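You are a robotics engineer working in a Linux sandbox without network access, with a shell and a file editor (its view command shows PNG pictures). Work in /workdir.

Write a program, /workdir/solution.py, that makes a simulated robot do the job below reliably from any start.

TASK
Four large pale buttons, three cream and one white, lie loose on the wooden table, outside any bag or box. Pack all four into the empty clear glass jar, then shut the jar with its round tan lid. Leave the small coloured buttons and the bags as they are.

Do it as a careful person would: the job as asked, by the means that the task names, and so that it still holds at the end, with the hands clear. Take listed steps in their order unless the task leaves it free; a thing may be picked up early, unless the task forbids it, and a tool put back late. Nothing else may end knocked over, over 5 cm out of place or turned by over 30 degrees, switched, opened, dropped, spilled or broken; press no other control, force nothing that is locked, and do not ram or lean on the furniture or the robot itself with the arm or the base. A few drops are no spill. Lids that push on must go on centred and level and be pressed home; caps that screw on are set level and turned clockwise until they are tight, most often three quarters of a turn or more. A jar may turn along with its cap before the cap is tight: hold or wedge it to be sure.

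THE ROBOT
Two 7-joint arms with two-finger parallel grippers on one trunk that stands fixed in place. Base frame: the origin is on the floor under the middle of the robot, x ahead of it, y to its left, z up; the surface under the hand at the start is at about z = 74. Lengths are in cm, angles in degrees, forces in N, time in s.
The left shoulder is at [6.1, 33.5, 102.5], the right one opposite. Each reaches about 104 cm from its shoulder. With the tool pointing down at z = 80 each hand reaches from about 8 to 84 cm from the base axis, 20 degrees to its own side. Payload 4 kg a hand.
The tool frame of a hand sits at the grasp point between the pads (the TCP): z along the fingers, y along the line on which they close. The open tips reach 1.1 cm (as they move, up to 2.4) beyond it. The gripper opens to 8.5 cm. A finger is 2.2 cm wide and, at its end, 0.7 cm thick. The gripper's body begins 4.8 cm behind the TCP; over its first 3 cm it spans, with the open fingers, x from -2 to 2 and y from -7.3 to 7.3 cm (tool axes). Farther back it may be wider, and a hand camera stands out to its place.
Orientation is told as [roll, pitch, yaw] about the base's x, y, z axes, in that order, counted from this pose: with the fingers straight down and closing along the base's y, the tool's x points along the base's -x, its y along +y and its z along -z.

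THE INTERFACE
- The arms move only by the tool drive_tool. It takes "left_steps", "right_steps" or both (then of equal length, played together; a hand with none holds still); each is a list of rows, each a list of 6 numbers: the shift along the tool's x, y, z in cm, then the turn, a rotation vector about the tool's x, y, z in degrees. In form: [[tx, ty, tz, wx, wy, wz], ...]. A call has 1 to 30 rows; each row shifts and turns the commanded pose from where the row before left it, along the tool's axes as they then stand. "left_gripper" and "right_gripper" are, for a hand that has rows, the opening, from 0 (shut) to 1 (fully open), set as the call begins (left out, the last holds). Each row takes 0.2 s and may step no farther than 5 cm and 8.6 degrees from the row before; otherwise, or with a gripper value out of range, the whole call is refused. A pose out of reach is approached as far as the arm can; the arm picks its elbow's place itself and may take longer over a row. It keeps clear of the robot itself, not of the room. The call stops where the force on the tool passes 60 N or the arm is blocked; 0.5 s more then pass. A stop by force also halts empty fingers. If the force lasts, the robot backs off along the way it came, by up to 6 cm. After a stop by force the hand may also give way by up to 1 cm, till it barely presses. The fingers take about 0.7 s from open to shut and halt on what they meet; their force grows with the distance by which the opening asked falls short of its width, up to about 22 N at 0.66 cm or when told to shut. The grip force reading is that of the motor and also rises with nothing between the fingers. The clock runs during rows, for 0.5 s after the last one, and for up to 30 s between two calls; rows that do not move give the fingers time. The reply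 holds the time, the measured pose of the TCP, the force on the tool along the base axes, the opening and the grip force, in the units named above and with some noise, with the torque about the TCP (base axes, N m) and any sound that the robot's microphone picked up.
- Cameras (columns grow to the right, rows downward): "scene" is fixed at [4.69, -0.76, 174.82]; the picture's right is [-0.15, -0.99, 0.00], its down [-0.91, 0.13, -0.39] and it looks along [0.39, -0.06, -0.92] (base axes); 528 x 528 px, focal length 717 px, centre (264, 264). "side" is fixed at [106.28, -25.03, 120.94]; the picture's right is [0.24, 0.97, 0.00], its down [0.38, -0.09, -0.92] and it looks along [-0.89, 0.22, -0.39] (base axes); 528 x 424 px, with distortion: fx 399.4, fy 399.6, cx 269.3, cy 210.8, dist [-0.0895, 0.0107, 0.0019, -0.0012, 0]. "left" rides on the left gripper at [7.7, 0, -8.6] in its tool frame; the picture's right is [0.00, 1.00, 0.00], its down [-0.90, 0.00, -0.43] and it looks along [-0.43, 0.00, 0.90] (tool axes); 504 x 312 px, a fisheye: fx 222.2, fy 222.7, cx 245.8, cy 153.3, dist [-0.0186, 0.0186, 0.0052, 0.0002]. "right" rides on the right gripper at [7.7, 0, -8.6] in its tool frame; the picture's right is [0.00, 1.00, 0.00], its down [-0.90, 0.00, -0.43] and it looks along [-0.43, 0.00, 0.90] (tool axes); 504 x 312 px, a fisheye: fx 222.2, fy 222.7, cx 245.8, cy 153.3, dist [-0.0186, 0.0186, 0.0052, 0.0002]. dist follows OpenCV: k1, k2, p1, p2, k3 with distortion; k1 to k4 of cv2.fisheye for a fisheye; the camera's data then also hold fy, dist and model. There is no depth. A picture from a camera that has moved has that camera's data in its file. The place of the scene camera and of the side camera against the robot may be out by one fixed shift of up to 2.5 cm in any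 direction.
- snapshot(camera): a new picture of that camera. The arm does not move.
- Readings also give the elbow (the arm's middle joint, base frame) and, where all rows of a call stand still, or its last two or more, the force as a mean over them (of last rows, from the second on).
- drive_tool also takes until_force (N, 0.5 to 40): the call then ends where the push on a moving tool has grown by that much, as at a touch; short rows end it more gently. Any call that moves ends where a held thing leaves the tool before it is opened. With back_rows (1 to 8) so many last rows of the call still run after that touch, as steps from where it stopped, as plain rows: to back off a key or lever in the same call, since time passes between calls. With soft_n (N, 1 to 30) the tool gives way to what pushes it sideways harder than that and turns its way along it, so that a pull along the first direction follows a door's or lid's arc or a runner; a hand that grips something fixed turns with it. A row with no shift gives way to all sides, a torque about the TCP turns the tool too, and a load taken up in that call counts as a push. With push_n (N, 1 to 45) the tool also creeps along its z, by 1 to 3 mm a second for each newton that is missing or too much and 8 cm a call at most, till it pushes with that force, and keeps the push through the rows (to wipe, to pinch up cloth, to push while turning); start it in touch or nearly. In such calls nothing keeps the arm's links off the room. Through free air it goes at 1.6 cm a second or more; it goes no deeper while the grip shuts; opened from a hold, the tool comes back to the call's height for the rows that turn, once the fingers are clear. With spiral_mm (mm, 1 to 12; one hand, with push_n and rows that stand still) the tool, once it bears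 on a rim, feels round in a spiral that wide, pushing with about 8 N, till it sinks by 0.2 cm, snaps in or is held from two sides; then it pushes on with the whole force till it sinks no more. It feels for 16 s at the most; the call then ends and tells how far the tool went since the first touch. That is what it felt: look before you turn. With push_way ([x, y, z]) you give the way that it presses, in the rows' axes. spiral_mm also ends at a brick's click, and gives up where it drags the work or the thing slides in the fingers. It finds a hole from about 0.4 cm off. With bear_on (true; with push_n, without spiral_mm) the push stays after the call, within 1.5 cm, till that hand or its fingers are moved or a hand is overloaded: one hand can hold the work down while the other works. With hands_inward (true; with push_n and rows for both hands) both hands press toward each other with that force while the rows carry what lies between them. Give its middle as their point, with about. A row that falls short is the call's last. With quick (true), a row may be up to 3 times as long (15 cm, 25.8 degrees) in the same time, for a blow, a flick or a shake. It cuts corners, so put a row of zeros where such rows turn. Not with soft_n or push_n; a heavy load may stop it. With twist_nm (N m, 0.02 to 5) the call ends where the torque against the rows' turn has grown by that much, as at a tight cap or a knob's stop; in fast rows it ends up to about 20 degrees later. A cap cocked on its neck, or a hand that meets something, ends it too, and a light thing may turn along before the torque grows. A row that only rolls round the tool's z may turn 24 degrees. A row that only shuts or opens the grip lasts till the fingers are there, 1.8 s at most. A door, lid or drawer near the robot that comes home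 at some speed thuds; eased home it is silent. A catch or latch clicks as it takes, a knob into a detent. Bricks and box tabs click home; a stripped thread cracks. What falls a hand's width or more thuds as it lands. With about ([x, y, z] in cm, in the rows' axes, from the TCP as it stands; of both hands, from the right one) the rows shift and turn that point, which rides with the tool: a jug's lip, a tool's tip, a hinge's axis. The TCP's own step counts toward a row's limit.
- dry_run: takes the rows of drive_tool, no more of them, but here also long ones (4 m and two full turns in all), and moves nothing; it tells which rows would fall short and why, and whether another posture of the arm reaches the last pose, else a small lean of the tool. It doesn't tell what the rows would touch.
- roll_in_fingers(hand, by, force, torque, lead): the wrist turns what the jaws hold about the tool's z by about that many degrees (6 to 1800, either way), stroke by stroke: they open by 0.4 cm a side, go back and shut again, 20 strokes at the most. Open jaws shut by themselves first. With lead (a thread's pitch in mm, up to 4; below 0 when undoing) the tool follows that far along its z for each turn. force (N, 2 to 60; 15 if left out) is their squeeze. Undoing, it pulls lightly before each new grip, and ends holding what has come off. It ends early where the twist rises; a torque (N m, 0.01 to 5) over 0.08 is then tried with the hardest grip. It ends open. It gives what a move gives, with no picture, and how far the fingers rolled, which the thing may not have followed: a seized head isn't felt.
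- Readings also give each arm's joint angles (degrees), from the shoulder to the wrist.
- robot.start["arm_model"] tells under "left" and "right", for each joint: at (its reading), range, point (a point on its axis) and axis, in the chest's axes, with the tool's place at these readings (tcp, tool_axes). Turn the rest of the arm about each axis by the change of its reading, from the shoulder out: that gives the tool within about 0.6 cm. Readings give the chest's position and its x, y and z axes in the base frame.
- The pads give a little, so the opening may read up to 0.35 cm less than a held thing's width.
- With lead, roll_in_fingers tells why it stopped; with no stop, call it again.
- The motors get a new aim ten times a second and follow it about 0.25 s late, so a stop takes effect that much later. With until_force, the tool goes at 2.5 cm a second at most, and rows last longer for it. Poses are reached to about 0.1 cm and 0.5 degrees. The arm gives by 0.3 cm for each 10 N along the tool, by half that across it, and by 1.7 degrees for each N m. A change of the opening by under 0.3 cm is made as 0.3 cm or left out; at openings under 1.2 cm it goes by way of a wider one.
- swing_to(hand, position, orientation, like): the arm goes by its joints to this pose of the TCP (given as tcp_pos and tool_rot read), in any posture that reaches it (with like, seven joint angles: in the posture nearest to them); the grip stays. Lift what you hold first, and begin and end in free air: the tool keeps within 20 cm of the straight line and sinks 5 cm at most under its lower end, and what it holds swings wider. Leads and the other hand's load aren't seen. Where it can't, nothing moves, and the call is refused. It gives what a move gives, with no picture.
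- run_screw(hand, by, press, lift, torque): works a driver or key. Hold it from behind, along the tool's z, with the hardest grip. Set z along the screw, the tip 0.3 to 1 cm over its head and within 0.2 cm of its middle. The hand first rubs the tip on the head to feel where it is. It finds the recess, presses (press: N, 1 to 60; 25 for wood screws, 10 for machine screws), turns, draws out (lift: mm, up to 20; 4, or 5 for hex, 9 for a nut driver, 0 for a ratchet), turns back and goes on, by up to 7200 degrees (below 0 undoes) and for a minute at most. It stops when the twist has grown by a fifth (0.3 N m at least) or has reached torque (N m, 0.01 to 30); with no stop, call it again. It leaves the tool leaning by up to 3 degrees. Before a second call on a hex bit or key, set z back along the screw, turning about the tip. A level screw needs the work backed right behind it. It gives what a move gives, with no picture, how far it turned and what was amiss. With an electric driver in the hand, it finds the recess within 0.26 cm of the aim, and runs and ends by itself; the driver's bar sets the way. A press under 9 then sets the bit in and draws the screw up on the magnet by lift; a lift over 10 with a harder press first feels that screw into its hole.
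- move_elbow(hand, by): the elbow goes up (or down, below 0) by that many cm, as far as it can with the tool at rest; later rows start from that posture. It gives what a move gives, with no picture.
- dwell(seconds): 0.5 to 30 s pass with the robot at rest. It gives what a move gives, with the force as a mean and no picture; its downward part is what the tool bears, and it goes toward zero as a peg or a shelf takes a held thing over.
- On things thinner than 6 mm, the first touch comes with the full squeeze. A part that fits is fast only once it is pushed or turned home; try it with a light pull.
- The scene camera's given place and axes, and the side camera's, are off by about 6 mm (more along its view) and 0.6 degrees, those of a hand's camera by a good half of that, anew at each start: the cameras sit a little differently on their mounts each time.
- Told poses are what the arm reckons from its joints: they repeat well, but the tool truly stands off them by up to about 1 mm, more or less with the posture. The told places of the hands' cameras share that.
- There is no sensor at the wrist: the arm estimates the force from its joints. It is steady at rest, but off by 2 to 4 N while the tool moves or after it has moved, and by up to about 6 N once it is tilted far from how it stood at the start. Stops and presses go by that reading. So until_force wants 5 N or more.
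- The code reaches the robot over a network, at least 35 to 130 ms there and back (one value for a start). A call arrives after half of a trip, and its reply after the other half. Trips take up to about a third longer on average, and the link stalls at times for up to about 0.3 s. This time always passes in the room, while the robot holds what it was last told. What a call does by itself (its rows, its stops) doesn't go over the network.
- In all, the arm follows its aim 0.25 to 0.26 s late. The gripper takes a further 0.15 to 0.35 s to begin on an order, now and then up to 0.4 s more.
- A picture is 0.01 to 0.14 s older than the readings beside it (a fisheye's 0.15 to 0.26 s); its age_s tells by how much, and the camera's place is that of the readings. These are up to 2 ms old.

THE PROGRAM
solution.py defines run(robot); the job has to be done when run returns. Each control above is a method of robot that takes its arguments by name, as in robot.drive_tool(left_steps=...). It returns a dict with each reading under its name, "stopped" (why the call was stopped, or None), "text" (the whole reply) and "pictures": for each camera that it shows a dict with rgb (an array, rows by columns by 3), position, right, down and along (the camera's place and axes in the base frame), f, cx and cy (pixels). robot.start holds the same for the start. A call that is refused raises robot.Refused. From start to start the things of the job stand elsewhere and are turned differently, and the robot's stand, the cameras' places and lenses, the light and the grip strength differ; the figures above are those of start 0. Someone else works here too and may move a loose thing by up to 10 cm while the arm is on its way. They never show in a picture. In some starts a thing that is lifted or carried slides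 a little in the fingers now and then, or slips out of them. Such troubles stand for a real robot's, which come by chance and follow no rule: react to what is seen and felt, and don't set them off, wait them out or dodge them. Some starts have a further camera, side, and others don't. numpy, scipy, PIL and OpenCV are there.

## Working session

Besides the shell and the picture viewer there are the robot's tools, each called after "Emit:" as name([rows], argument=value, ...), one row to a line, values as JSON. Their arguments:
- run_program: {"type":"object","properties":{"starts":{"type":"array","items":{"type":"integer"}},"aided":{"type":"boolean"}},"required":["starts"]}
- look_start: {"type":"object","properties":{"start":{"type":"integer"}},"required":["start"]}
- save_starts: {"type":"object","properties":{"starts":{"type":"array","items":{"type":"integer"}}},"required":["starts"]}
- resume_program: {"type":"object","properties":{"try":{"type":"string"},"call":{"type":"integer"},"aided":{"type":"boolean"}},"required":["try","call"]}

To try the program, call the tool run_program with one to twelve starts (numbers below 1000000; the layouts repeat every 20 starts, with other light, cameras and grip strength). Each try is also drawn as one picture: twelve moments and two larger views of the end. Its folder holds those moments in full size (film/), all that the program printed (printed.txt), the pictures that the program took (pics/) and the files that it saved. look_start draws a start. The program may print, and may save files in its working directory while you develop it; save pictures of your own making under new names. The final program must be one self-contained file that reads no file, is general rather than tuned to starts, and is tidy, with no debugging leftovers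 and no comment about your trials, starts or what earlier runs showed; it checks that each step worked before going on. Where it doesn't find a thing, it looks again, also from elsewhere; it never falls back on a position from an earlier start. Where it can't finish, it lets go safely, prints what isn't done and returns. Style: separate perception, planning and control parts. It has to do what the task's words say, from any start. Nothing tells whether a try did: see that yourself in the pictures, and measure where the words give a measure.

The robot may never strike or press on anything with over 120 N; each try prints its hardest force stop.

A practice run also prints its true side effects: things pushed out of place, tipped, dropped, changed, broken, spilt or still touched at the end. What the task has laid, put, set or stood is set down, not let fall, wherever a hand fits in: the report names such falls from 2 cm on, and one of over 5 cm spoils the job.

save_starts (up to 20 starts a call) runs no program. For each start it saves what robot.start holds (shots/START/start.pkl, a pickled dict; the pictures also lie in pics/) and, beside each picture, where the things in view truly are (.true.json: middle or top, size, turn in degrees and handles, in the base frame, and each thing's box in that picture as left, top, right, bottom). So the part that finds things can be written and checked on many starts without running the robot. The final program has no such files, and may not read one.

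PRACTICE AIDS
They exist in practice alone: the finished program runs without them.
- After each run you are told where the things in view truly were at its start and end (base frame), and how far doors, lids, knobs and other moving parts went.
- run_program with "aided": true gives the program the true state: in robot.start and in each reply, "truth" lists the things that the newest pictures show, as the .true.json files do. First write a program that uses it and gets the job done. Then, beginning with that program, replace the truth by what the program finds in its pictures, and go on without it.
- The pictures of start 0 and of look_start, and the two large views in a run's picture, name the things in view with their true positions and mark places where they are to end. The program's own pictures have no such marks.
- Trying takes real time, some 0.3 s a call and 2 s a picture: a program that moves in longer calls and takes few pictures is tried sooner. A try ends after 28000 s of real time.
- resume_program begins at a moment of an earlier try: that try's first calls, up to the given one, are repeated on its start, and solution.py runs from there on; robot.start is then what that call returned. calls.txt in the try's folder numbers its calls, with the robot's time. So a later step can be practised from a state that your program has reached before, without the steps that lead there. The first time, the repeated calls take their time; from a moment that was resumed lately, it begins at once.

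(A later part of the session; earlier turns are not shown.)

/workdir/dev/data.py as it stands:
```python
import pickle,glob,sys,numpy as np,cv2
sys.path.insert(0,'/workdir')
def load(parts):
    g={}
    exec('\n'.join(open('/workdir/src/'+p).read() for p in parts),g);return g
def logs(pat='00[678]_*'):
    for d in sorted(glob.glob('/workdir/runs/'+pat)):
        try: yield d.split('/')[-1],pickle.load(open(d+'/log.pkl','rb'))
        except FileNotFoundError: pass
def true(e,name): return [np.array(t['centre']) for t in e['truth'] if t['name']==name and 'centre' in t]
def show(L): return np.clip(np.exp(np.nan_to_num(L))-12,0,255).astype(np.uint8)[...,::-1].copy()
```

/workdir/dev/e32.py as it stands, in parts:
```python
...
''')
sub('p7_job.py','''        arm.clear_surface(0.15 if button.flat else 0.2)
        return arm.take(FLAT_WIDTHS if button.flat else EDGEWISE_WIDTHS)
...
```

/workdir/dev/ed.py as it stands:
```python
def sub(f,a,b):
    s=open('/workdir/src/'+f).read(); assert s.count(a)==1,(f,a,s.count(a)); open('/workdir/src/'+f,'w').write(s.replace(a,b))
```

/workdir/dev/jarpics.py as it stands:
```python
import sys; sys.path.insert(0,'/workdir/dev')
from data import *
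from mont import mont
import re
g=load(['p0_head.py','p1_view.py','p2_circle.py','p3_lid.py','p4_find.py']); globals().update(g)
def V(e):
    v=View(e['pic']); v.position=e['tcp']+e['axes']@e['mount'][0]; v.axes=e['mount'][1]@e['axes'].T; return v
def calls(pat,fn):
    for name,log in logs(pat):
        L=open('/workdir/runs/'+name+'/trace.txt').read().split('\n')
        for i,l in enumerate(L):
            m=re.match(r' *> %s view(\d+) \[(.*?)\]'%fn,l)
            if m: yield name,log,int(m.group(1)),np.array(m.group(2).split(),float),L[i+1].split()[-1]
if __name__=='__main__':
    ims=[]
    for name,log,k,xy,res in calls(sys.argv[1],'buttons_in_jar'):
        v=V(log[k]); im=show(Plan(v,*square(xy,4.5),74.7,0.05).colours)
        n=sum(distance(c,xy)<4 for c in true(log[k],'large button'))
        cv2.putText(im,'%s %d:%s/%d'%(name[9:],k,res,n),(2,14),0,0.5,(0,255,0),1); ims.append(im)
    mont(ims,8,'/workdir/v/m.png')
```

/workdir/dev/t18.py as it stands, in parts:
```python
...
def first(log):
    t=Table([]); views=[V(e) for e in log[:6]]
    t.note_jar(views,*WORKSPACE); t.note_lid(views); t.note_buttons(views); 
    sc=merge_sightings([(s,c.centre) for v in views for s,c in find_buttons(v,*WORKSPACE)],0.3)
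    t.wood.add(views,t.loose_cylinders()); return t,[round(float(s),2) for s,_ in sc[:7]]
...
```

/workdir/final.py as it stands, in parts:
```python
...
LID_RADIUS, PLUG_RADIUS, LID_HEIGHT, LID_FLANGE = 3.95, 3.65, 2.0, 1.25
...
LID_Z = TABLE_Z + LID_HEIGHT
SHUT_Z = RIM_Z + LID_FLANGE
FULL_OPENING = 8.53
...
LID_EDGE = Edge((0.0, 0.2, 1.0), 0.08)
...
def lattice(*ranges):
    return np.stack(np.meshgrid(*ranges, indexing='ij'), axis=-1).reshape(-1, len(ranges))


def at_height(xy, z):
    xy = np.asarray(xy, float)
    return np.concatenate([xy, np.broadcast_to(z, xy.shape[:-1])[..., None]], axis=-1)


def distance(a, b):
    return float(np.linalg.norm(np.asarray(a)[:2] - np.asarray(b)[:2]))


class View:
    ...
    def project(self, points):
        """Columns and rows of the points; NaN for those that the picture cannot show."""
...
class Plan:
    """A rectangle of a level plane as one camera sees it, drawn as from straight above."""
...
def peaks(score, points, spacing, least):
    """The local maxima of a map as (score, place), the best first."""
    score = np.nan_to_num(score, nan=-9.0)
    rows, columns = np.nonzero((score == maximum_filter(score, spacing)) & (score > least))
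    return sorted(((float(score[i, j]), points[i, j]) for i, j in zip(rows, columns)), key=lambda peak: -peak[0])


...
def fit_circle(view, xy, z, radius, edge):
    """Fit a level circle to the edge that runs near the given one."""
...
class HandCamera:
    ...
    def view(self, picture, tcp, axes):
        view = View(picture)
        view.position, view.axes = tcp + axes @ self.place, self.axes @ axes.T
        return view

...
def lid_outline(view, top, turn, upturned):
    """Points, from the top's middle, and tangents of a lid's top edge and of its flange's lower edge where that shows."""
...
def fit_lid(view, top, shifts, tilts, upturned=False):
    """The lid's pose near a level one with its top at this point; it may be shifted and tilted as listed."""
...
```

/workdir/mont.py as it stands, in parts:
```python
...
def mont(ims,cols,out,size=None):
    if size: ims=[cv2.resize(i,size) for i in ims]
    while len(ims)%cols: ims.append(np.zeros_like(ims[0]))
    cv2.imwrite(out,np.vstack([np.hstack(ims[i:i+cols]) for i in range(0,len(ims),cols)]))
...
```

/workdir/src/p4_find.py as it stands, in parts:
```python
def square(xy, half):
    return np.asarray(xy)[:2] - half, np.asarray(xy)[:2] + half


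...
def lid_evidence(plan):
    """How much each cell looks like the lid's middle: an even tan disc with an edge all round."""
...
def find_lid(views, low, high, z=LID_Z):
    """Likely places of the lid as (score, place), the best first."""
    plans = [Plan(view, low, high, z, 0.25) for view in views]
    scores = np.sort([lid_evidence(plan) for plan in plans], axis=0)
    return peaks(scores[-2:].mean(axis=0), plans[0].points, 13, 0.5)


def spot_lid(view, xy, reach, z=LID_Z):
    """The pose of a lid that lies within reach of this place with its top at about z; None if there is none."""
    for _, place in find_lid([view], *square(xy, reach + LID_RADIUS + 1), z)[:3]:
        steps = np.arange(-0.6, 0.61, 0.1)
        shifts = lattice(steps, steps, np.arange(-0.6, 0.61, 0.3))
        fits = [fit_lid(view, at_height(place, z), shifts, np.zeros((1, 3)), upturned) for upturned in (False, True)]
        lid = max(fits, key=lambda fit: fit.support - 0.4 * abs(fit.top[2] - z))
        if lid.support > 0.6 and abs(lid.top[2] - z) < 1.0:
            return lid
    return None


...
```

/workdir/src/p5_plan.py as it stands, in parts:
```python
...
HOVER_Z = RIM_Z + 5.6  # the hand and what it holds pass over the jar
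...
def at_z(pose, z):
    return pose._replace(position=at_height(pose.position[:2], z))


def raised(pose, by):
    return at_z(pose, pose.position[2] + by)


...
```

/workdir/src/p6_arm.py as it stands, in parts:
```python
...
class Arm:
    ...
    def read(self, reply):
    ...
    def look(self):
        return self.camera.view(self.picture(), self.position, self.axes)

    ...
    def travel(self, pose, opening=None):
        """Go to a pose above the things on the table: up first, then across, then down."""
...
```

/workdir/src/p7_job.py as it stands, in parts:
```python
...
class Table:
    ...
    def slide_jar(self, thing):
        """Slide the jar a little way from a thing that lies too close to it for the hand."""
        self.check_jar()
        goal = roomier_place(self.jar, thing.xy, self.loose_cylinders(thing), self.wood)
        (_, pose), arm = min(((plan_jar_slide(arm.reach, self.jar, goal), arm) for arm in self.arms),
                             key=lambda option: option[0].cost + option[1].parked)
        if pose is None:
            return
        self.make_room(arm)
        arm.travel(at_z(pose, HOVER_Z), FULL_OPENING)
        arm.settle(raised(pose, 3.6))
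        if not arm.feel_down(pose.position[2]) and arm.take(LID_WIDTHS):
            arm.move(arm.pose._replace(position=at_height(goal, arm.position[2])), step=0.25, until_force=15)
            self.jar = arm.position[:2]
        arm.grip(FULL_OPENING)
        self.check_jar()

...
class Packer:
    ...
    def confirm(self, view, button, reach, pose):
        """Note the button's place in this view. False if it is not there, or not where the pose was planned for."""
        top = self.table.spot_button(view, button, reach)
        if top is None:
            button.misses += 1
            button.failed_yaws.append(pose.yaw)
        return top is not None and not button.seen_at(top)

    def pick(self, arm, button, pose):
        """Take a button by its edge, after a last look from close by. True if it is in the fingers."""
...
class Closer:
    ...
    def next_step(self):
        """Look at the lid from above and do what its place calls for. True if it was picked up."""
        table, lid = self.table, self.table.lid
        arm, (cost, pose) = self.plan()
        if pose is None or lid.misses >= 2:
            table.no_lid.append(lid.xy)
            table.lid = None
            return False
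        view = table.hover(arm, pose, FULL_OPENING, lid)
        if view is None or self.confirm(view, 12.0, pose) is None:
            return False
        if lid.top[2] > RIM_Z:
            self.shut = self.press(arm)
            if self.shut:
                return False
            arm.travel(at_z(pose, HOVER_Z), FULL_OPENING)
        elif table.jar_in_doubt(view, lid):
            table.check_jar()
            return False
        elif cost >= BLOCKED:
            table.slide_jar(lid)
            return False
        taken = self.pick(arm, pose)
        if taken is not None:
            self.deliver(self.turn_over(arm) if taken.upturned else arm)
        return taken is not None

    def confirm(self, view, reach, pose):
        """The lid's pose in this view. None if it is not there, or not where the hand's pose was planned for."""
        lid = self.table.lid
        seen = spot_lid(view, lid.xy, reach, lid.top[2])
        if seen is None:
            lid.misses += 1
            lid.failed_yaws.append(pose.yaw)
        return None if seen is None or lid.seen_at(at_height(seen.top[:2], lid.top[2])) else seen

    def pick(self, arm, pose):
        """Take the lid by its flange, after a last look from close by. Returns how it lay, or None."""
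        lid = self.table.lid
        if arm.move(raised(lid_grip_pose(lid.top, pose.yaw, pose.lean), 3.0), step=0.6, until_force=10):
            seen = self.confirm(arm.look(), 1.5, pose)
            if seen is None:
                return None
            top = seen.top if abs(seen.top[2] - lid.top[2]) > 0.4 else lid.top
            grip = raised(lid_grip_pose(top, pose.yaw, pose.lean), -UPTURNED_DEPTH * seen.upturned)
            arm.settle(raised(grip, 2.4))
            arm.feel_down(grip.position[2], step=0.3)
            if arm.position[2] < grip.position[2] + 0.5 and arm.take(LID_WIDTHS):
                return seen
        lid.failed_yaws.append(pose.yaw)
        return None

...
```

```bash
cd /workdir; python3 dev/sum.py 022 | cut -c1-420; for s in 32 40; do echo == $s; n=$(grep -n "> Closer.next_step" runs/022_start$s/trace.txt | head -1 | cut -d: -f1); sed -n "$n,$((n+75))p" runs/022_start$s/trace.txt | sed -e 's/l\[[0-9.]*, [-0-9.]*, 7[45]\.[2-9]\] *//g' | cut -c1-170; done
```

```text
022_start32 | 21:jar_shows=False 34:SLIP[45.07,-23.72,92.69] 34:visit_jar=None 94:survey0 269:Closer.turn_overright 293:Closer.seat=False 310:Closer.press=False 334:Closer.press=False 355:Closer.press=False 376:Closer.press=False 389:Closer.seat=False 404:Closer.press=False 407:spot_lid=None 407:Closer.pick=None 414:Closer.press=False 417:spot_lid=None 417:Closer.pick=None 417:survey0 433:spot_lid=None 441:spot_lid=N
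022_start40 | 49:SLIP[24.58,4.81,91.15] 96:Closer.turn_overright 130:Closer.press=False 151:Closer.press=False 154:spot_lid=None 154:Closer.pick=None 161:Closer.press=False 164:spot_lid=None 164:Closer.pick=None 164:survey0 174:swing 179:survey1 196:survey2 225:Closer.press=False 228:spot_lid=None 228:Closer.pick=None 235:Closer.press=False 257:Closer.press=False 260:spot_lid=None 260:Closer.pick=None 267:Closer.pres
022_start41 | 56:jar_shows=False 78:jar_shows=False | n 1 2 2 2 | a 3.93 7.62 9.75 10.58
022_start42 |  | n 1 1 3 3 | a 3.86 6.50 10.69 11.43
022_start43 | 67:Packer.pinch=False | n 1 0 3 3 | a 3.39 4.59 11.36 12.67
022_start44 |  | n 1 1 2 1 | a 3.95 4.92 9.34 12.75
022_start45 |  | n 1 2 1 3 | a 4.07 7.88 8.59 12.47
022_start46 |  | n 1 2 1 1 | a 4.24 9.72 10.26 10.07
022_start47 | 19:fit_rim=None 135:swing | n 1 2 3 2 | a 4.67 8.81 12.05 16.04
022_start48 | 119:spot_lid=None | n 1 0 0 2 | a 4.42 5.53 7.79 15.48
022_start49 |  | n 1 2 1 4 | a 3.92 7.51 9.53 13.88
022_start50 | 29:SLIP[42.91,-15.54,84.59] 58:SLIP[35.94,2.44,92.7] 58:visit_jar=None 68:SLIP[50.15,-22.3,92.67] 68:visit_jar=None 68:survey0 106:jar_shows=False | n 1 1 2 3 | a 3.57 5.54 8.58 13.65
== 32
> Closer.next_step 
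  #262 drive r t404 [44.81, -23.25, 92.76] [0.0, -0.1, -35.3] F[-0.4, -0.7, -0.1] op8.48 j7 106  
  pic 93 g[41.7, -11.6, 80.6] l[45.0, -23.0, 75.0] l[36.3, 71.1, 75.0] l[33.6, 70.6, 75.0] 
  > spot_lid view93 [ 44.75 -23.25] 12.00 76.00
  < spot_lid ([ 44.89 -22.93  75.66], [-0.  0.  1.], 1.00, False)
  > jar_shows view93 [ 41.54 -11.51]
  < jar_shows True
  > Closer.pick  right Pose[ 44.75 -23.25  76.05 -35.13   0.  ]
    #264 drive r t410 [44.9, -23.08, 79.17] [-0.2, -0.1, -34.8] F[0.0, -0.5, 1.1] op8.48 j7 94  
    pic 94 g[41.7, -11.6, 80.6] l[45.0, -23.0, 75.0]
    > spot_lid view94 [ 44.89 -22.93] 1.50 76.00
    < spot_lid ([ 44.56 -22.67  76.76], [ 0.01 -0.01  1.  ], 1.00, True)
    #266 drive r t412 [44.56, -22.77, 78.69] [-0.2, -0.1, -34.8] F[-0.6, -3.0, 0.0] op8.48 j7 92  
    #267 drive r t413 [44.59, -22.66, 78.7] [-0.2, -0.1, -34.8] F[-0.9, -3.1, -0.3] op8.48 j7 92  
    #268 drive r t415 [44.52, -22.65, 76.3] [-0.2, -0.1, -34.8] F[0.5, 0.6, 0.5] op8.48 j7 90  
    #269 drive r t417 [44.54, -22.65, 76.35] [-0.2, -0.1, -34.8] F[0.7, 0.4, 2.3] op7.87 j7 90  
  < Closer.pick ([ 44.56 -22.67  76.76], [ 0.01 -0.01  1.  ], 1.00, True)
  > Closer.turn_over  right
    #270 drive r t419 [44.48, -22.68, 92.67] [-0.2, -0.1, -34.8] F[-0.9, -0.3, 0.4] op7.87 j7 105  
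    #271 drive r t422 [54.04, -9.53, 98.07] [0.1, -0.3, -30.3] F[-2.9, -2.0, -0.1] op7.87 j7 103  
    #272 drive r t425 [54.04, -9.62, 98.04] [90.3, 30.1, -0.1] F[0.2, -2.9, 0.8] op7.87 j7 152  
    #273 drive l t429 [53.84, 3.95, 107.93] [0.2, -0.2, 119.9] F[0.6, -0.1, -1.7] op8.48 j7 23  
    #274 drive l t430 [54.02, 3.97, 98.1] [-0.1, 0.0, 119.9] F[0.1, -0.3, -1.3] op8.48 j7 22  
    #275 drive l t434 [54.04, 3.98, 98.11] [90.3, 60.3, -179.9] F[0.1, -0.7, -1.5] op8.48 j7 99  
    > Closer.take_over left [54.  -8.  98.1]
      #276 drive l t438 [53.92, -5.04, 98.13] [90.2, 60.3, -180.0] F[0.7, -0.7, -1.4] op8.48 j7 102  
      pic 95 g[41.7, -11.6, 80.6] l[54.5, -8.3, 97.8]
      > fit_offered_lid view95 3.00
      < fit_offered_lid ([ 0.51 -0.72 -3.24], [-0.01  0.    1.  ], 0.91, False)
      #278 drive l t440 [54.22, -6.32, 97.37] [90.2, 60.3, -180.0] F[0.9, 0.0, -0.5] op8.48 j7 102  
      #279 drive l t442 [54.29, -8.31, 97.34] [89.2, 60.4, 179.1] F[0.8, 0.9, -1.4] op8.48 j7 102  
      #280 drive l t444 [54.26, -8.27, 97.35] [89.3, 60.4, 179.1] F[1.3, 1.0, -0.3] op7.84 j7 102  
    < Closer.take_over True
    #281 drive r t445 [54.05, -9.56, 98.1] [90.2, 30.1, -0.1] F[0.8, -2.0, -0.7] op8.51 j7 152  
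    #282 drive r t448 [54.0, -20.0, 98.07] [90.2, 30.1, -0.2] F[-1.3, -1.8, -1.3] op8.51 j7 153  
    #283 drive r t451 [54.03, -19.97, 98.04] [0.1, 0.2, -30.0] F[0.8, -0.8, 0.1] op8.51 j7 109  
    #284 drive l t454 [53.97, 4.0, 98.08] [89.2, 60.4, 179.0] F[0.0, 0.5, 0.9] op7.84 j7 98  
    #285 drive l t458 [53.97, 3.97, 98.11] [0.0, 0.0, 120.1] F[1.7, -0.5, 0.0] op7.84 j7 22  
    #286 drive r t459 [54.03, -20.03, 101.98] [0.2, 0.3, -29.9] F[-2.1, -1.1, -1.0] op8.51 j7 111  
    #287 drive r t461 [43.99, -50.03, 108.03] [0.4, 0.0, -44.7] F[-1.1, -0.9, 0.0] op8.51 j7 139  
  < Closer.turn_over left
  > Closer.deliver  left
    > Table.visit_jar  left (0)
      #288 drive l t465 [38.67, -6.26, 98.1] [0.1, 0.0, 118.1] F[0.0, -1.8, -2.1] op7.84 j7 4  
      #289 drive l t466 [38.62, -6.2, 92.74] [0.1, 0.0, 118.1] F[0.7, -1.7, -0.2] op7.84 j7 3  
      pic 96 g[41.7, -11.6, 80.6] l[38.9, -6.7, 92.6]
      > fit_rim view96 [ 41.54 -11.51]
      < fit_rim [ 41.68 -11.66]
    < Table.visit_jar view96
    > Closer.seat left view96 [ 41.68 -11.66]
      > fit_held_lid view96 [38.62 -6.2  92.74] [[ 0.47 -0.88 -0.  ]
 [-0.88 -0.47 -0.  ]
 [-0.    0.   -1. 
      < fit_held_lid ([38.58 -6.19 92.99], [-0.01  0.01  1.  ], 0.95, False)
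      #291 drive l t468 [41.68, -11.69, 90.74] [0.1, 0.0, 118.2] F[0.8, 0.2, -1.1] op7.84 j7 2  
      #292 drive l t470 [41.74, -11.63, 89.69] [0.1, 0.0, 117.6] F[0.6, -1.2, -1.7] op7.84 j7 2  
      #293 drive l t473 [41.76, -11.7, 88.56] [0.0, 0.0, 117.7] F[0.3, 0.2, 0.4] op7.84 j7 2 the force on the tool changed by as much 
      pic 97 g[41.7, -11.6, 80.6] l[42.0, -12.2, 88.4]
      > fit_held_lid view97 [ 41.76 -11.7   88.56] [[ 0.46 -0.89 -0.  ]
 [-0.89 -0.46 -0.  ]
 [-0.    0.   -1. 
      < fit_held_lid ([ 41.72 -11.69  88.81], [-0.01  0.    1.  ], 0.92, False)
    < Closer.seat False
    #295 drive l t474 [41.73, -11.68, 92.73] [0.1, 0.0, 117.7] F[1.1, -1.7, -3.7] op7.84 j7 3  
    > Table.visit_jar  left (0)
      #296 drive l t476 [38.84, -6.33, 92.7] [0.0, 0.0, 118.1] F[1.1, -0.2, -1.0] op7.84 j7 3  
      pic 98 g[41.7, -11.6, 80.6] l[39.1, -6.8, 92.3]
      > fit_rim view98 [ 41.68 -11.66]
      < fit_rim [ 41.71 -11.63]
    < Table.visit_jar view98
    > Closer.seat left view98 [ 41.71 -11.63]
      > fit_held_lid view98 [38.84 -6.33 92.7 ] [[ 0.47 -0.88 -0.  ]
 [-0.88 -0.47 -0.  ]
 [-0.    0.   -1. 
      < fit_held_lid ([38.81 -6.33 92.7 ], [-0.   -0.01  1.  ], 0.94, False)
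      #298 drive l t478 [41.68, -11.64, 90.93] [0.0, 0.0, 118.1] F[-0.5, -1.6, -0.9] op7.84 j7 2  
== 40
> Closer.next_step 
  #89 drive r t151 [39.77, -22.98, 92.73] [0.0, 0.2, -33.1] F[0.1, 1.6, -2.1] op8.53 j7 108  
  pic 26 g[24.8, 4.7, 80.6] l[25.3, 5.9, 75.0] l[40.0, -23.0, 75.0] l[31.3, 71.1, 75.0]
  > spot_lid view26 [ 39.75 -23.  ] 12.00 76.00
  < spot_lid ([ 39.92 -22.93  75.74], [-0.  0.  1.], 1.00, False)
  > Closer.pick  right Pose[ 39.75 -23.    76.05 -32.99   0.  ]
    #91 drive r t158 [40.05, -22.88, 79.16] [-0.1, 0.2, -33.0] F[-0.7, 0.1, -0.9] op8.53 j7 92  
    pic 27 g[24.8, 4.7, 80.6] l[25.3, 5.9, 75.0] l[40.0, -23.0, 75.0]
    > spot_lid view27 [ 39.92 -22.93] 1.50 76.00
    < spot_lid ([ 39.53 -22.61  76.74], [ 0. -0.  1.], 1.00, True)
    #93 drive r t159 [39.61, -22.58, 78.71] [0.0, 0.2, -33.1] F[-1.0, 0.1, -1.2] op8.53 j7 91  
    #94 drive r t160 [39.53, -22.57, 78.73] [0.0, 0.1, -33.1] F[-0.6, 0.5, -1.5] op8.53 j7 91  
    #95 drive r t162 [39.51, -22.59, 76.22] [-0.1, 0.2, -33.0] F[-0.3, 1.1, -1.4] op8.53 j7 87  
    #96 drive r t164 [39.55, -22.61, 76.25] [0.2, -0.1, -33.0] F[-0.4, 1.4, -1.8] op7.85 j7 87  
  < Closer.pick ([ 39.53 -22.61  76.74], [ 0. -0.  1.], 1.00, True)
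  > Closer.turn_over  right
    #97 drive r t166 [39.49, -22.61, 92.7] [-0.3, -0.4, -33.0] F[-0.6, 1.0, -1.7] op7.85 j7 107  
    #98 drive r t170 [54.0, -9.48, 98.07] [0.0, -0.1, -30.1] F[-1.8, 0.2, -0.7] op7.85 j7 104  
    #99 drive r t173 [54.01, -9.51, 98.09] [89.9, 30.0, -0.1] F[-1.6, 0.5, 2.3] op7.85 j7 154  
    #100 drive l t177 [54.01, 3.95, 107.93] [-0.2, -0.3, 120.0] F[0.3, 1.6, 0.4] op8.53 j7 30  
    #101 drive l t178 [54.04, 3.97, 98.14] [0.2, 0.0, 120.0] F[0.1, -0.2, 0.1] op8.53 j7 30  
    #102 drive l t182 [54.01, 3.97, 98.14] [89.9, 59.8, -179.9] F[-2.7, 0.5, -1.6] op8.53 j7 119  
    > Closer.take_over left [54.  -8.  98.1]
      #103 drive l t186 [53.98, -5.03, 98.03] [89.8, 59.7, 180.0] F[-2.1, 1.6, -1.8] op8.53 j7 123  
      pic 28 g[24.8, 4.7, 80.6] l[25.3, 5.9, 75.0] l[54.4, -8.2, 97.7]
      > fit_offered_lid view28 3.00
      < fit_offered_lid ([ 0.27 -0.54 -2.91], [-0.02 -0.    1.  ], 0.88, False)
      #105 drive l t188 [54.4, -5.96, 97.57] [87.8, 59.8, 177.8] F[-2.1, 2.2, -1.7] op8.53 j7 122  
      #106 drive l t190 [54.34, -7.88, 97.55] [87.9, 59.7, 177.8] F[-2.3, 1.4, -2.7] op8.53 j7 122  
      #107 drive l t192 [54.31, -7.85, 97.58] [87.9, 59.7, 177.8] F[-2.5, 1.5, -2.6] op7.85 j7 122  
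    < Closer.take_over True
    #108 drive r t193 [54.0, -9.48, 98.09] [89.8, 30.0, -0.1] F[-0.2, 0.9, 1.7] op8.53 j7 154  
    #109 drive r t196 [54.0, -20.0, 98.07] [89.7, 30.0, -0.2] F[-1.3, 1.7, 0.8] op8.53 j7 154  
    #110 drive r t200 [54.03, -20.03, 98.12] [-0.1, 0.1, -29.8] F[-0.8, 1.2, -0.6] op8.53 j7 110  
    #111 drive l t203 [54.1, 3.96, 98.11] [87.9, 59.8, 177.8] F[-3.1, -1.0, -2.0] op7.85 j7 118  
    #112 drive l t206 [54.12, 3.93, 98.15] [-0.1, 0.1, 120.0] F[-0.1, 0.6, -0.6] op7.85 j7 30  
    #113 drive r t208 [54.03, -19.97, 102.01] [0.0, 0.1, -29.8] F[-1.0, -0.6, -3.0] op8.53 j7 112  
    #114 drive r t210 [43.96, -50.01, 108.0] [0.3, 0.0, -44.9] F[0.6, 1.3, -1.3] op8.53 j7 140  
  < Closer.turn_over left
  > Closer.deliver  left
    > Table.visit_jar  left (0)
      #115 drive l t216 [21.39, 9.99, 98.18] [0.2, 0.1, 122.6] F[1.9, 0.9, 0.3] op7.85 j7 2  
      #116 drive l t217 [21.32, 10.0, 92.69] [0.1, -0.1, 123.1] F[-0.8, -0.4, 1.3] op7.85 j7 0  
      pic 29 g[24.8, 4.7, 80.6] l[25.3, 5.9, 75.0] l[21.5, 9.8, 92.3]
      > fit_rim view29 [24.59  4.88]
      < fit_rim [24.78  4.66]
    < Table.visit_jar view29
    > Closer.seat left view29 [24.78  4.66]
      > fit_held_lid view29 [21.32 10.   92.69] [[ 0.55 -0.84 -0.  ]
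 [-0.84 -0.55  0.  ]
 [-0.    0.   -1. 
      < fit_held_lid ([21.26 10.1  92.69], [ 0.01 -0.02  1.  ], 0.88, False)
      #118 drive l t220 [24.87, 4.58, 90.97] [0.1, 0.0, 123.1] F[0.1, 1.0, -1.3] op7.85 j7 -2  
      #119 drive l t221 [24.87, 4.57, 89.94] [0.1, -0.1, 123.1] F[0.5, 0.2, 2.6] op7.85 j7 -2  
      #120 drive l t224 [24.86, 4.56, 88.51] [0.1, -0.1, 123.1] F[0.6, 0.6, 2.4] op7.85 j7 -1 the force on the tool changed by as much 
      pic 30 g[24.8, 4.7, 80.6] l[25.3, 5.9, 75.0] l[25.0, 4.4, 88.2]
      > fit_held_lid view30 [24.86  4.56 88.51] [[ 0.55 -0.84 -0.  ]
 [-0.84 -0.55  0.  ]
 [-0.    0.   -1. 
      < fit_held_lid ([24.82  4.63 88.54], [ 0.02 -0.03  1.  ], 0.88, False)
    < Closer.seat True
    #122 drive l t226 [24.87, 4.55, 88.52] [0.1, -0.1, 123.1] F[0.8, 0.5, 2.3] op8.53 j7 -1  
  < Closer.deliver None
< Closer.next_step True
> Closer.next_step 
  #123 drive l t227 [24.85, 4.58, 92.75] [0.1, 0.0, 123.1] F[0.8, -0.3, -0.5] op8.53 j7 -1  
  #124 drive l t232 [24.76, 4.74, 92.73] [-0.1, -0.3, -7.2] F[0.0, -0.1, 0.3] op8.53 j7 120  
  pic 31 g[24.8, 4.7, 80.6] l[25.3, 5.9, 75.0] l[25.0, 4.4, 88.1]
  > spot_lid view31 [24.78  4.66] 12.00 88.35
  < spot_lid ([25.74  4.22 87.99], [-0. -0.  1.], 0.89, False)
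< Closer.next_step False
> Closer.next_step 
  #126 drive l t233 [25.68, 4.25, 92.73] [-0.1, 0.2, -6.2] F[-1.4, 1.3, 0.2] op8.53 j7 120  
  pic 32 g[24.8, 4.7, 80.6] l[25.3, 5.9, 75.0] l[25.0, 4.4, 88.1]
  > spot_lid view32 [25.74  4.22] 12.00 88.35
  < spot_lid ([25.59  4.26 87.99], [-0. -0.  1.], 0.90, False)
```

```bash
cd /workdir; cat > dev/t32.py <<'E'
import sys; sys.path.insert(0,'/workdir/dev')
from jarpics import *
ims=[]
for name,k,xy,z in (('022_start32',94,(44.89,-22.93),76),('022_start40',27,(39.92,-22.93),76),('022_start40',26,(39.92,-22.93),76),('022_start40',32,(25.0,4.4),88.35)):
    log=pickle.load(open('/workdir/runs/%s/log.pkl'%name,'rb')); e=log[k]; v=V(e)
    place=find_lid([v],*square(xy,6.5),z)[0][1]
    steps=np.arange(-0.6,0.61,0.1); shifts=lattice(steps,steps,np.arange(-0.6,0.61,0.3))
    im=cv2.resize(e['pic']['rgb'][:,:,::-1],None,fx=2,fy=2,interpolation=cv2.INTER_CUBIC)
    for up,col in ((False,(0,0,255)),(True,(255,0,0))):
        f=fit_lid(v,at_height(place,z),shifts,np.zeros((1,3)),up); print(name,k,place,f.top.round(2),f.support,up)
        P,_=lid_outline(v,f.top,Rotation.identity(),up)
        for p in v.project(f.top+P[::2]):
            if np.isfinite(p).all(): cv2.circle(im,tuple(int(x) for x in (p+0.5)*2-0.5),1,col,-1)
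    ims.append(im[60:600,200:800])
cv2.imwrite('/workdir/v/m.png',np.vstack([np.hstack(ims[:2]),np.hstack(ims[2:])]))
E
python3 dev/t32.py
```

```text
022_start32 94 [ 44.64 -22.68] [ 45.02 -23.02  75.81] 0.782608695652174 False
022_start32 94 [ 44.64 -22.68] [ 44.56 -22.68  76.76] 1.0 True
022_start40 27 [ 39.67 -22.68] [ 40.02 -22.94  75.82] 0.7758620689655172 False
022_start40 27 [ 39.67 -22.68] [ 39.53 -22.61  76.74] 1.0 True
022_start40 26 [ 39.92 -22.93] [ 39.92 -22.93  75.74] 1.0 False
022_start40 26 [ 39.92 -22.93] [ 39.36 -22.58  77.79] 1.0 True
022_start40 32 [25.25  3.9 ] [25.59  4.26 87.98] 0.8956521739130435 False
022_start40 32 [25.25  3.9 ] [25.02  4.33 88.98] 0.9444444444444444 True
```

View /workdir/v/m.png

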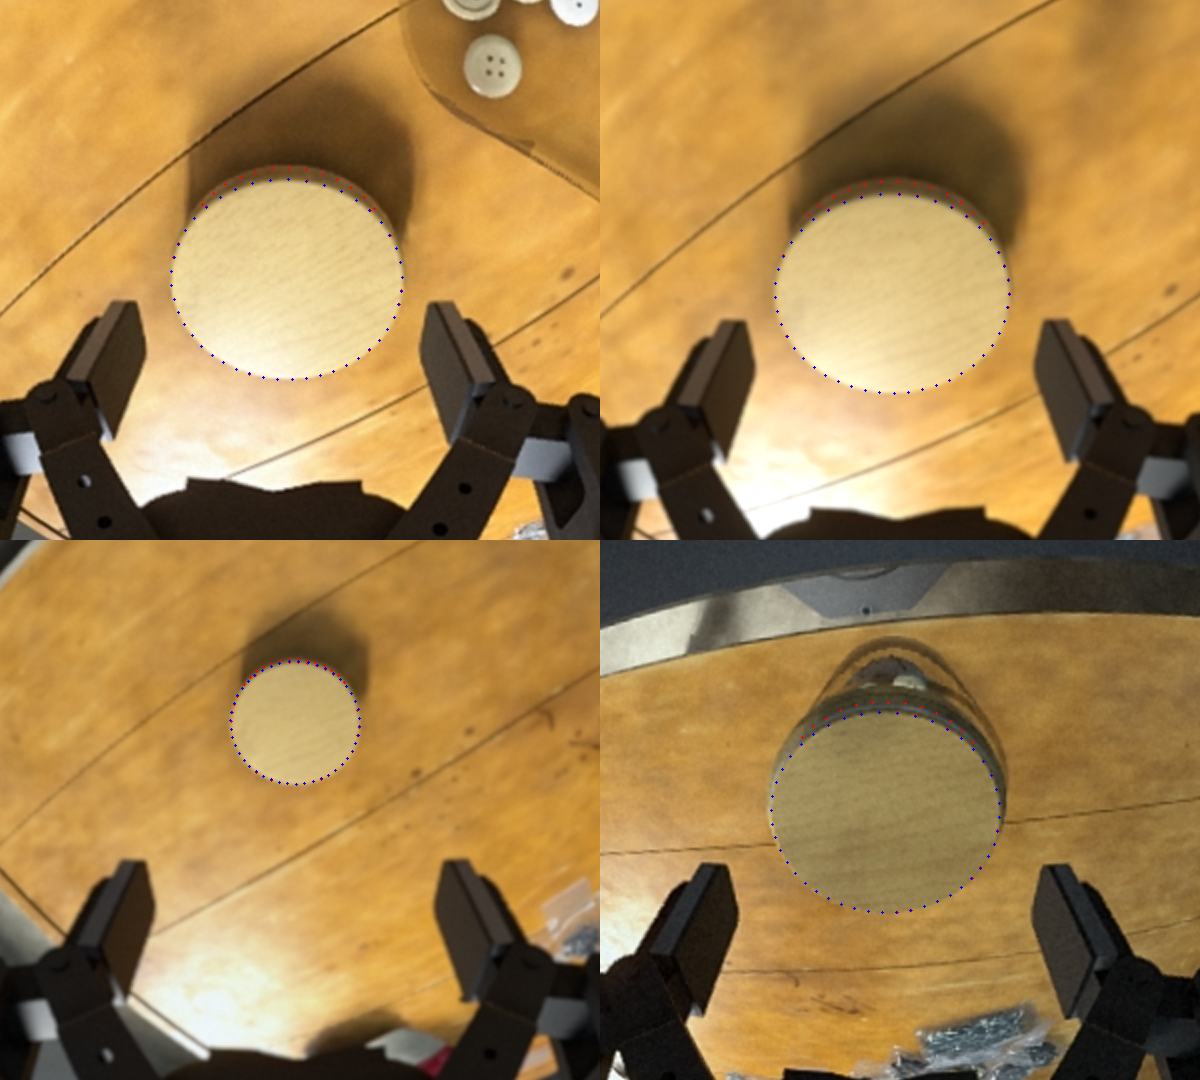

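```bash
cd /workdir; cat > dev/t33.py <<'E'
import sys; sys.path.insert(0,'/workdir/dev')
from jarpics import *
S=[]
for name,log in logs('0[012]*'):
    try: L=open('/workdir/runs/'+name+'/trace.txt').read().split('\n')
    except FileNotFoundError: continue
    last=None
    for i,l in enumerate(L):
        m=re.match(r'( *)> spot_lid view(\d+) \[(.*?)\] (\S+) (\S+)',l)
        if not m: continue
        k=int(m.group(2)); xy=np.array(m.group(3).split(),float)[:2]; reach=float(m.group(4)); z=float(m.group(5))
        if reach>5: last=k
        elif last is not None and k==last+1:
            e=log[k]; t=[q for q in e['truth'] if q['name']=='lid']
            S.append((name,k,[{q:log[j][q] for q in ('pic','tcp','axes','mount')} for j in (last,k)],xy,z,t[0] if t else None,L[i+1].split()[-1]))
pickle.dump(S,open('/workdir/v/lidpairs.pkl','wb'))
print(len(S)); print(S[0][5])
E
python3 dev/t33.py; cat > dev/t34.py <<'E'
import sys; sys.path.insert(0,'/workdir/dev')
from jarpics import *
S=pickle.load(open('/workdir/v/lidpairs.pkl','rb')); R=[]
for name,k,es,xy,z,t,res in S:
    if z>80: continue
    vs=[V(e) for e in es]; cs=[]
    for v in vs:
        f=find_lid([v],*square(xy,6.5),z)
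        if not f: break
        cs.append(fit_circle(v,f[0][1],z,3.8,LID_EDGE))
    if len(cs)<2: print(name,k,'none'); continue
    rays=[(at_height(c.centre,z)-v.position)/c.radius for c,v in zip(cs,vs)]
    d=rays[0]-rays[1]; r=d@(vs[1].position-vs[0].position)/(d@d); top=vs[1].position+r*rays[1]
    err=top-np.array(t['centre']) if t and 'centre' in t else np.zeros(3)
    R.append([r,cs[0].radius,cs[1].radius,cs[0].support,cs[1].support,*err])
    if res=='True)' or r<3.83 or r>4 or min(c.support for c in cs)<0.8: print(name,k,res,np.round(R[-1],2))
R=np.array(R); print(len(R)); print(np.percentile(R[R[:,0]>3.75],[0,5,50,95,100],axis=0).round(2))
E
python3 dev/t34.py
```

```text
92
{'name': 'lid', 'centre': [40.0, -23.0, 75.0], 'size': [8.0, 8.0, 2.0], 'yaw': 90.0, 'tilt': 0, 'foot_top_z': [74.0, 76.0]}
012_start1 8 True) [3.58 3.65 3.73 1.   0.88 0.   0.   0.  ]
017_start1 8 True) [3.59 3.65 3.72 1.   0.88 0.   0.   0.  ]
022_start32 94 True) [ 3.94  3.91  3.87  1.    1.    0.03 -0.02  0.78]
022_start40 27 True) [3.97 3.93 3.88 1.   1.   0.08 0.04 0.7 ]
51
[[ 3.9   3.9   3.85  1.    0.97 -0.23 -0.12  0.61]
 [ 3.92  3.91  3.87  1.    0.97 -0.11 -0.08  0.71]
 [ 3.95  3.93  3.9   1.    1.    0.01 -0.01  0.84]
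 [ 3.97  3.95  3.94  1.    1.    0.08  0.13  1.03]
 [ 3.98  3.96  3.95  1.    1.    0.09  0.24  1.07]]
```

```bash
cd /workdir; python3 - <<'E'
import sys; sys.path.insert(0,'/workdir/dev')
from ed import sub
sub('p4_find.py','''def spot_lid(view, xy, reach, z=LID_Z):
''','''def spot_lid(view, xy, reach, z, sides=(False, True)):
''')
sub('p4_find.py','''for upturned in (False, True)]
        lid = max(fits, key=lambda fit: fit.support - 0.4 * abs(fit.top[2] - z))
        if lid.support > 0.6 and abs(lid.top[2] - z) < 1.0:
            return lid
    return None
''','''for upturned in sides]
        fits = [lid for lid in fits if lid.support > 0.6 and abs(lid.top[2] - z) < 1.3]
        if fits:
            return max(fits, key=lambda lid: lid.support - abs(lid.top[2] - z))
    return None


def lid_is_upturned(far, near, top):
    """Whether the lid lies with its narrower plug up. It takes looks from two heights to tell size from distance."""
    rays = []
    for view in (far, near):
        lid = spot_lid(view, top, 1.5, top[2])
        if lid is None:
            return False
        face = fit_circle(view, lid.top, lid.top[2], PLUG_RADIUS if lid.upturned else LID_RADIUS, LID_EDGE)
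        rays.append((at_height(face.centre, lid.top[2]) - view.position) / face.radius)
    parallax = rays[0] - rays[1]
    radius = parallax @ (near.position - far.position) / (parallax @ parallax)
    return bool(radius < (LID_RADIUS + PLUG_RADIUS) / 2 - 0.03)
''')
sub('p7_job.py','''            arm.travel(at_z(pose, HOVER_Z), FULL_OPENING)
        elif table.jar_in''','''            arm.travel(raised(pose, 15.0), FULL_OPENING)
            view = arm.look()
        elif table.jar_in''')
sub('p7_job.py','taken = self.pick(arm, pose)','taken = self.pick(arm, pose, view)')
sub('p7_job.py','''    def confirm(self, view, reach, pose):
        """The lid's''','''    def confirm(self, view, reach, pose, sides=(False, True)):
        """The lid's''')
sub('p7_job.py','seen = spot_lid(view, lid.xy, reach, lid.top[2])','seen = spot_lid(view, lid.xy, reach, lid.top[2], sides)')
sub('p7_job.py','''    def pick(self, arm, pose):
''','''    def pick(self, arm, pose, far):
''')
sub('p7_job.py','''            seen = self.confirm(arm.look(), 1.5, pose)
''','''            near = arm.look()
            seen = self.confirm(near, 1.5, pose, [lid_is_upturned(far, near, lid.top)])
''')
E
cat > dev/t35.py <<'E'
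import sys; sys.path.insert(0,'/workdir/dev')
from jarpics import *
S=pickle.load(open('/workdir/v/lidpairs.pkl','rb')); R=[]
for name,k,es,xy,z,t,res in S:
    if z>80: continue
    vs=[V(e) for e in es]; up=lid_is_upturned(*vs,at_height(xy,z)); lid=spot_lid(vs[1],xy,1.5,z,[up]); first=spot_lid(vs[1],xy,1.5,z)
    err=lid.top-np.array(t['centre']) if t and 'centre' in t else np.r_[0,0,1.]
    R.append([lid.support,*err])
    if up or first.upturned or np.hypot(*err[:2])>0.2: print(name,k,up,first.upturned,np.round(R[-1],2))
print(len(R)); print(np.percentile(R,[0,5,50,95,100],axis=0).round(2))
E
python3 dev/t35.py; grep -n -B3 -A8 "spot_lid None" runs/022_start48/trace.txt | sed -e 's/l\[[0-9.]*, [-0-9.]*, 7[45]\.[2-9]\] *//g' | cut -c1-170; cat dev/lidonly.py
```

```text
012_start1 8 True True [0.99 0.   0.   1.  ]
017_start1 8 True True [0.97 0.   0.   1.  ]
020_start29 15 False False [ 0.97 -0.03  0.25  0.85]
51
[[ 0.78 -0.16 -0.13  0.73]
 [ 0.78 -0.12 -0.07  0.82]
 [ 0.96 -0.03  0.01  0.91]
 [ 1.    0.07  0.13  1.  ]
 [ 1.    0.08  0.25  1.03]]
263-  #119 drive r t205 [64.22, -1.55, 92.63] [-0.2, 0.0, -21.3] F[-0.3, 1.1, -0.7] op8.53 j7 120  
264-  pic 31 g[64.3, -1.6, 80.6] l[64.3, -1.6, 87.5]
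265-  > spot_lid view31 [64.27 -1.55] 12.00 88.35
266:  < spot_lid None
267-< Closer.next_step False
268-> Closer.next_step 
269-  #121 drive r t208 [64.28, -1.54, 92.67] [-0.3, -0.1, -71.3] F[-1.3, -0.1, 1.2] op8.53 j7 73  
270-  pic 32 g[64.3, -1.6, 80.6] l[64.3, -1.6, 87.5]
271-  > spot_lid view32 [64.27 -1.55] 12.00 88.35
272-  < spot_lid ([64.28 -1.55 88.44], [ 0.01 -0.    1.  ], 0.95, False)
273-  > Closer.press  right
274-    #123 drive r t210 [64.28, -1.54, 92.68] [-0.3, -0.1, -71.2] F[-1.5, -0.3, 1.1] op0.00 j7 73  

# ---- development only: skip the buttons
def _skip(self): self.table.packed = 4; self.table.buttons = []
Packer.run = _skip
```

```bash
cd /workdir; cat > dev/t36.py <<'E'
import sys; sys.path.insert(0,'/workdir/dev')
from jarpics import *
R=[];bad=[]
for name,log in logs('0[12][0-9]_*'):
    try: L=open('/workdir/runs/'+name+'/trace.txt').read().split('\n')
    except FileNotFoundError: continue
    if name in('022_start32','022_start40'): continue
    for i,l in enumerate(L):
        m=re.match(r'( *)> spot_lid view(\d+) \[(.*?)\] (\S+) 88.35',l)
        if not m: continue
        k=int(m.group(2)); xy=np.array(m.group(3).split(),float)[:2]; v=V(log[k])
        c=[(s,p) for s,p in peaks(lid_evidence(pl:=Plan(v,*square(xy,17),SHUT_Z,0.25)),pl.points,13,0.0) if distance(p,xy)<1.5]
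        lid=spot_lid(v,xy,12,SHUT_Z)
        R.append([c[0][0] if c else 0,lid.support if lid else 0,lid.top[2] if lid else 0,distance(lid.top,xy) if lid else 0])
        if not lid or R[-1][0]<0.6 or lid.upturned: print(name,k,np.round(R[-1],2)); bad.append(cv2.resize(log[k]['pic']['rgb'][:,:,::-1],(504,312)))
print(len(R)); print(np.percentile(R,[0,5,50,95,100],axis=0).round(2)); mont(bad,3,'/workdir/v/m.png')
E
python3 dev/t36.py
```

```text
  File "/workdir/dev/t36.py", line 12
    c=[(s,p) for s,p in peaks(lid_evidence(pl:=Plan(v,*square(xy,17),SHUT_Z,0.25)),pl.points,13,0.0) if distance(p,xy)<1.5]
                                           ^^^^^^^^^^^^^^^^^^^^^^^^^^^^^^^^^^^^^^
SyntaxError: assignment expression cannot be used in a comprehension iterable expression
```

View /workdir/v/m.png

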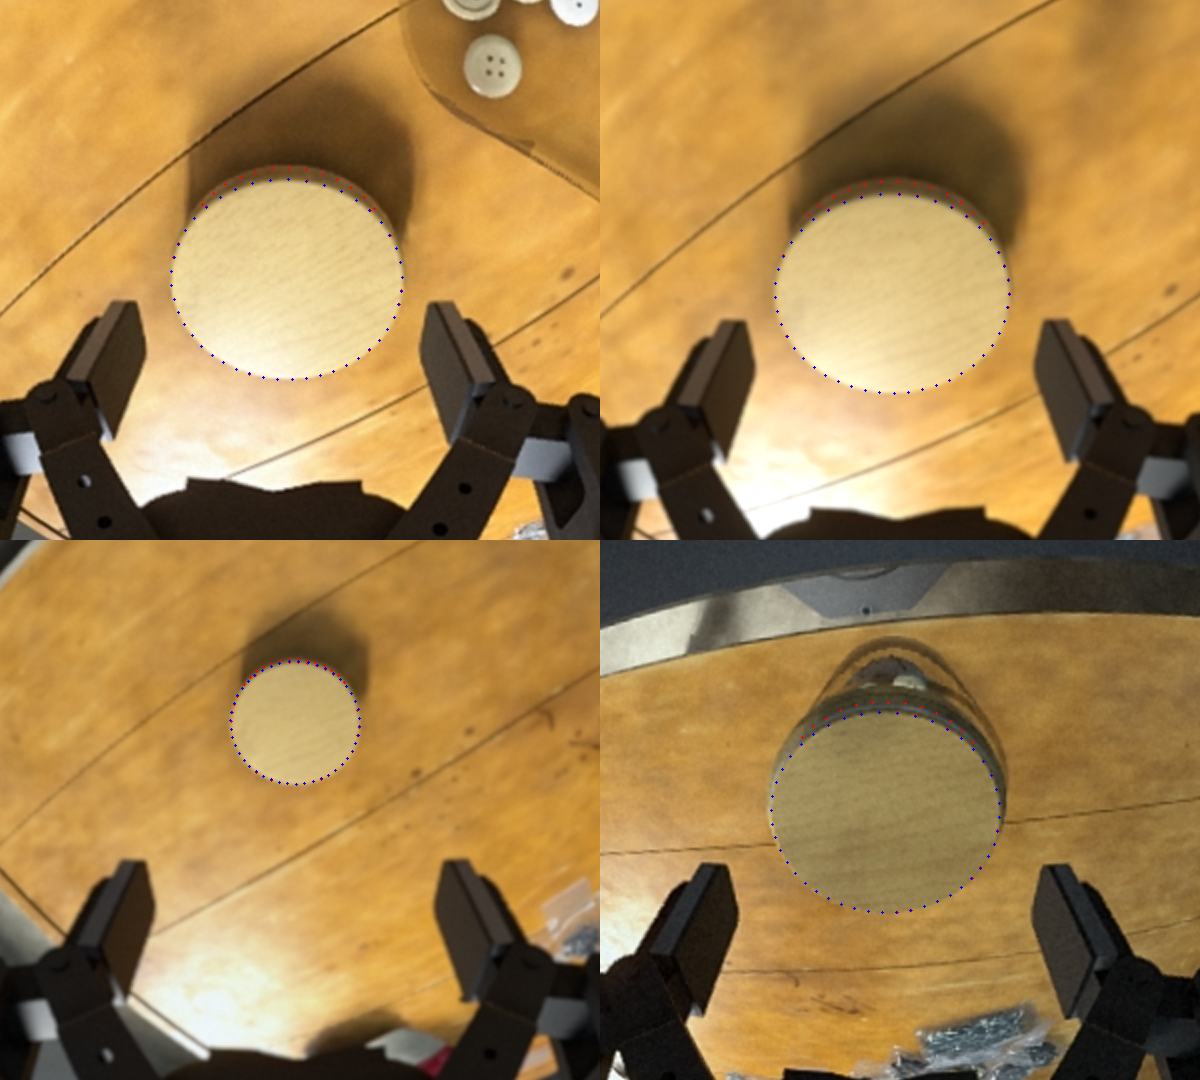

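```bash
cd /workdir; sed -i 's/        c=\[(s,p) for s,p in peaks(lid_evidence(pl:=Plan(v,\*square(xy,17),SHUT_Z,0.25))/        pl=Plan(v,*square(xy,17),SHUT_Z,0.25); c=[(s,p) for s,p in peaks(lid_evidence(pl)/' dev/t36.py; python3 dev/t36.py
```

```text
015_start3 53 [ 0.55  0.79 88.49  0.09]
018_start35 31 [ 0.57  0.91 88.41  0.09]
022_start48 31 [0.46 0.   0.   0.  ]
48
[[4.600e-01 0.000e+00 0.000e+00 0.000e+00]
 [5.900e-01 7.900e-01 8.823e+01 2.000e-02]
 [8.900e-01 8.900e-01 8.833e+01 9.000e-02]
 [9.800e-01 9.600e-01 8.849e+01 2.500e-01]
 [9.800e-01 9.900e-01 8.853e+01 4.300e-01]]
```

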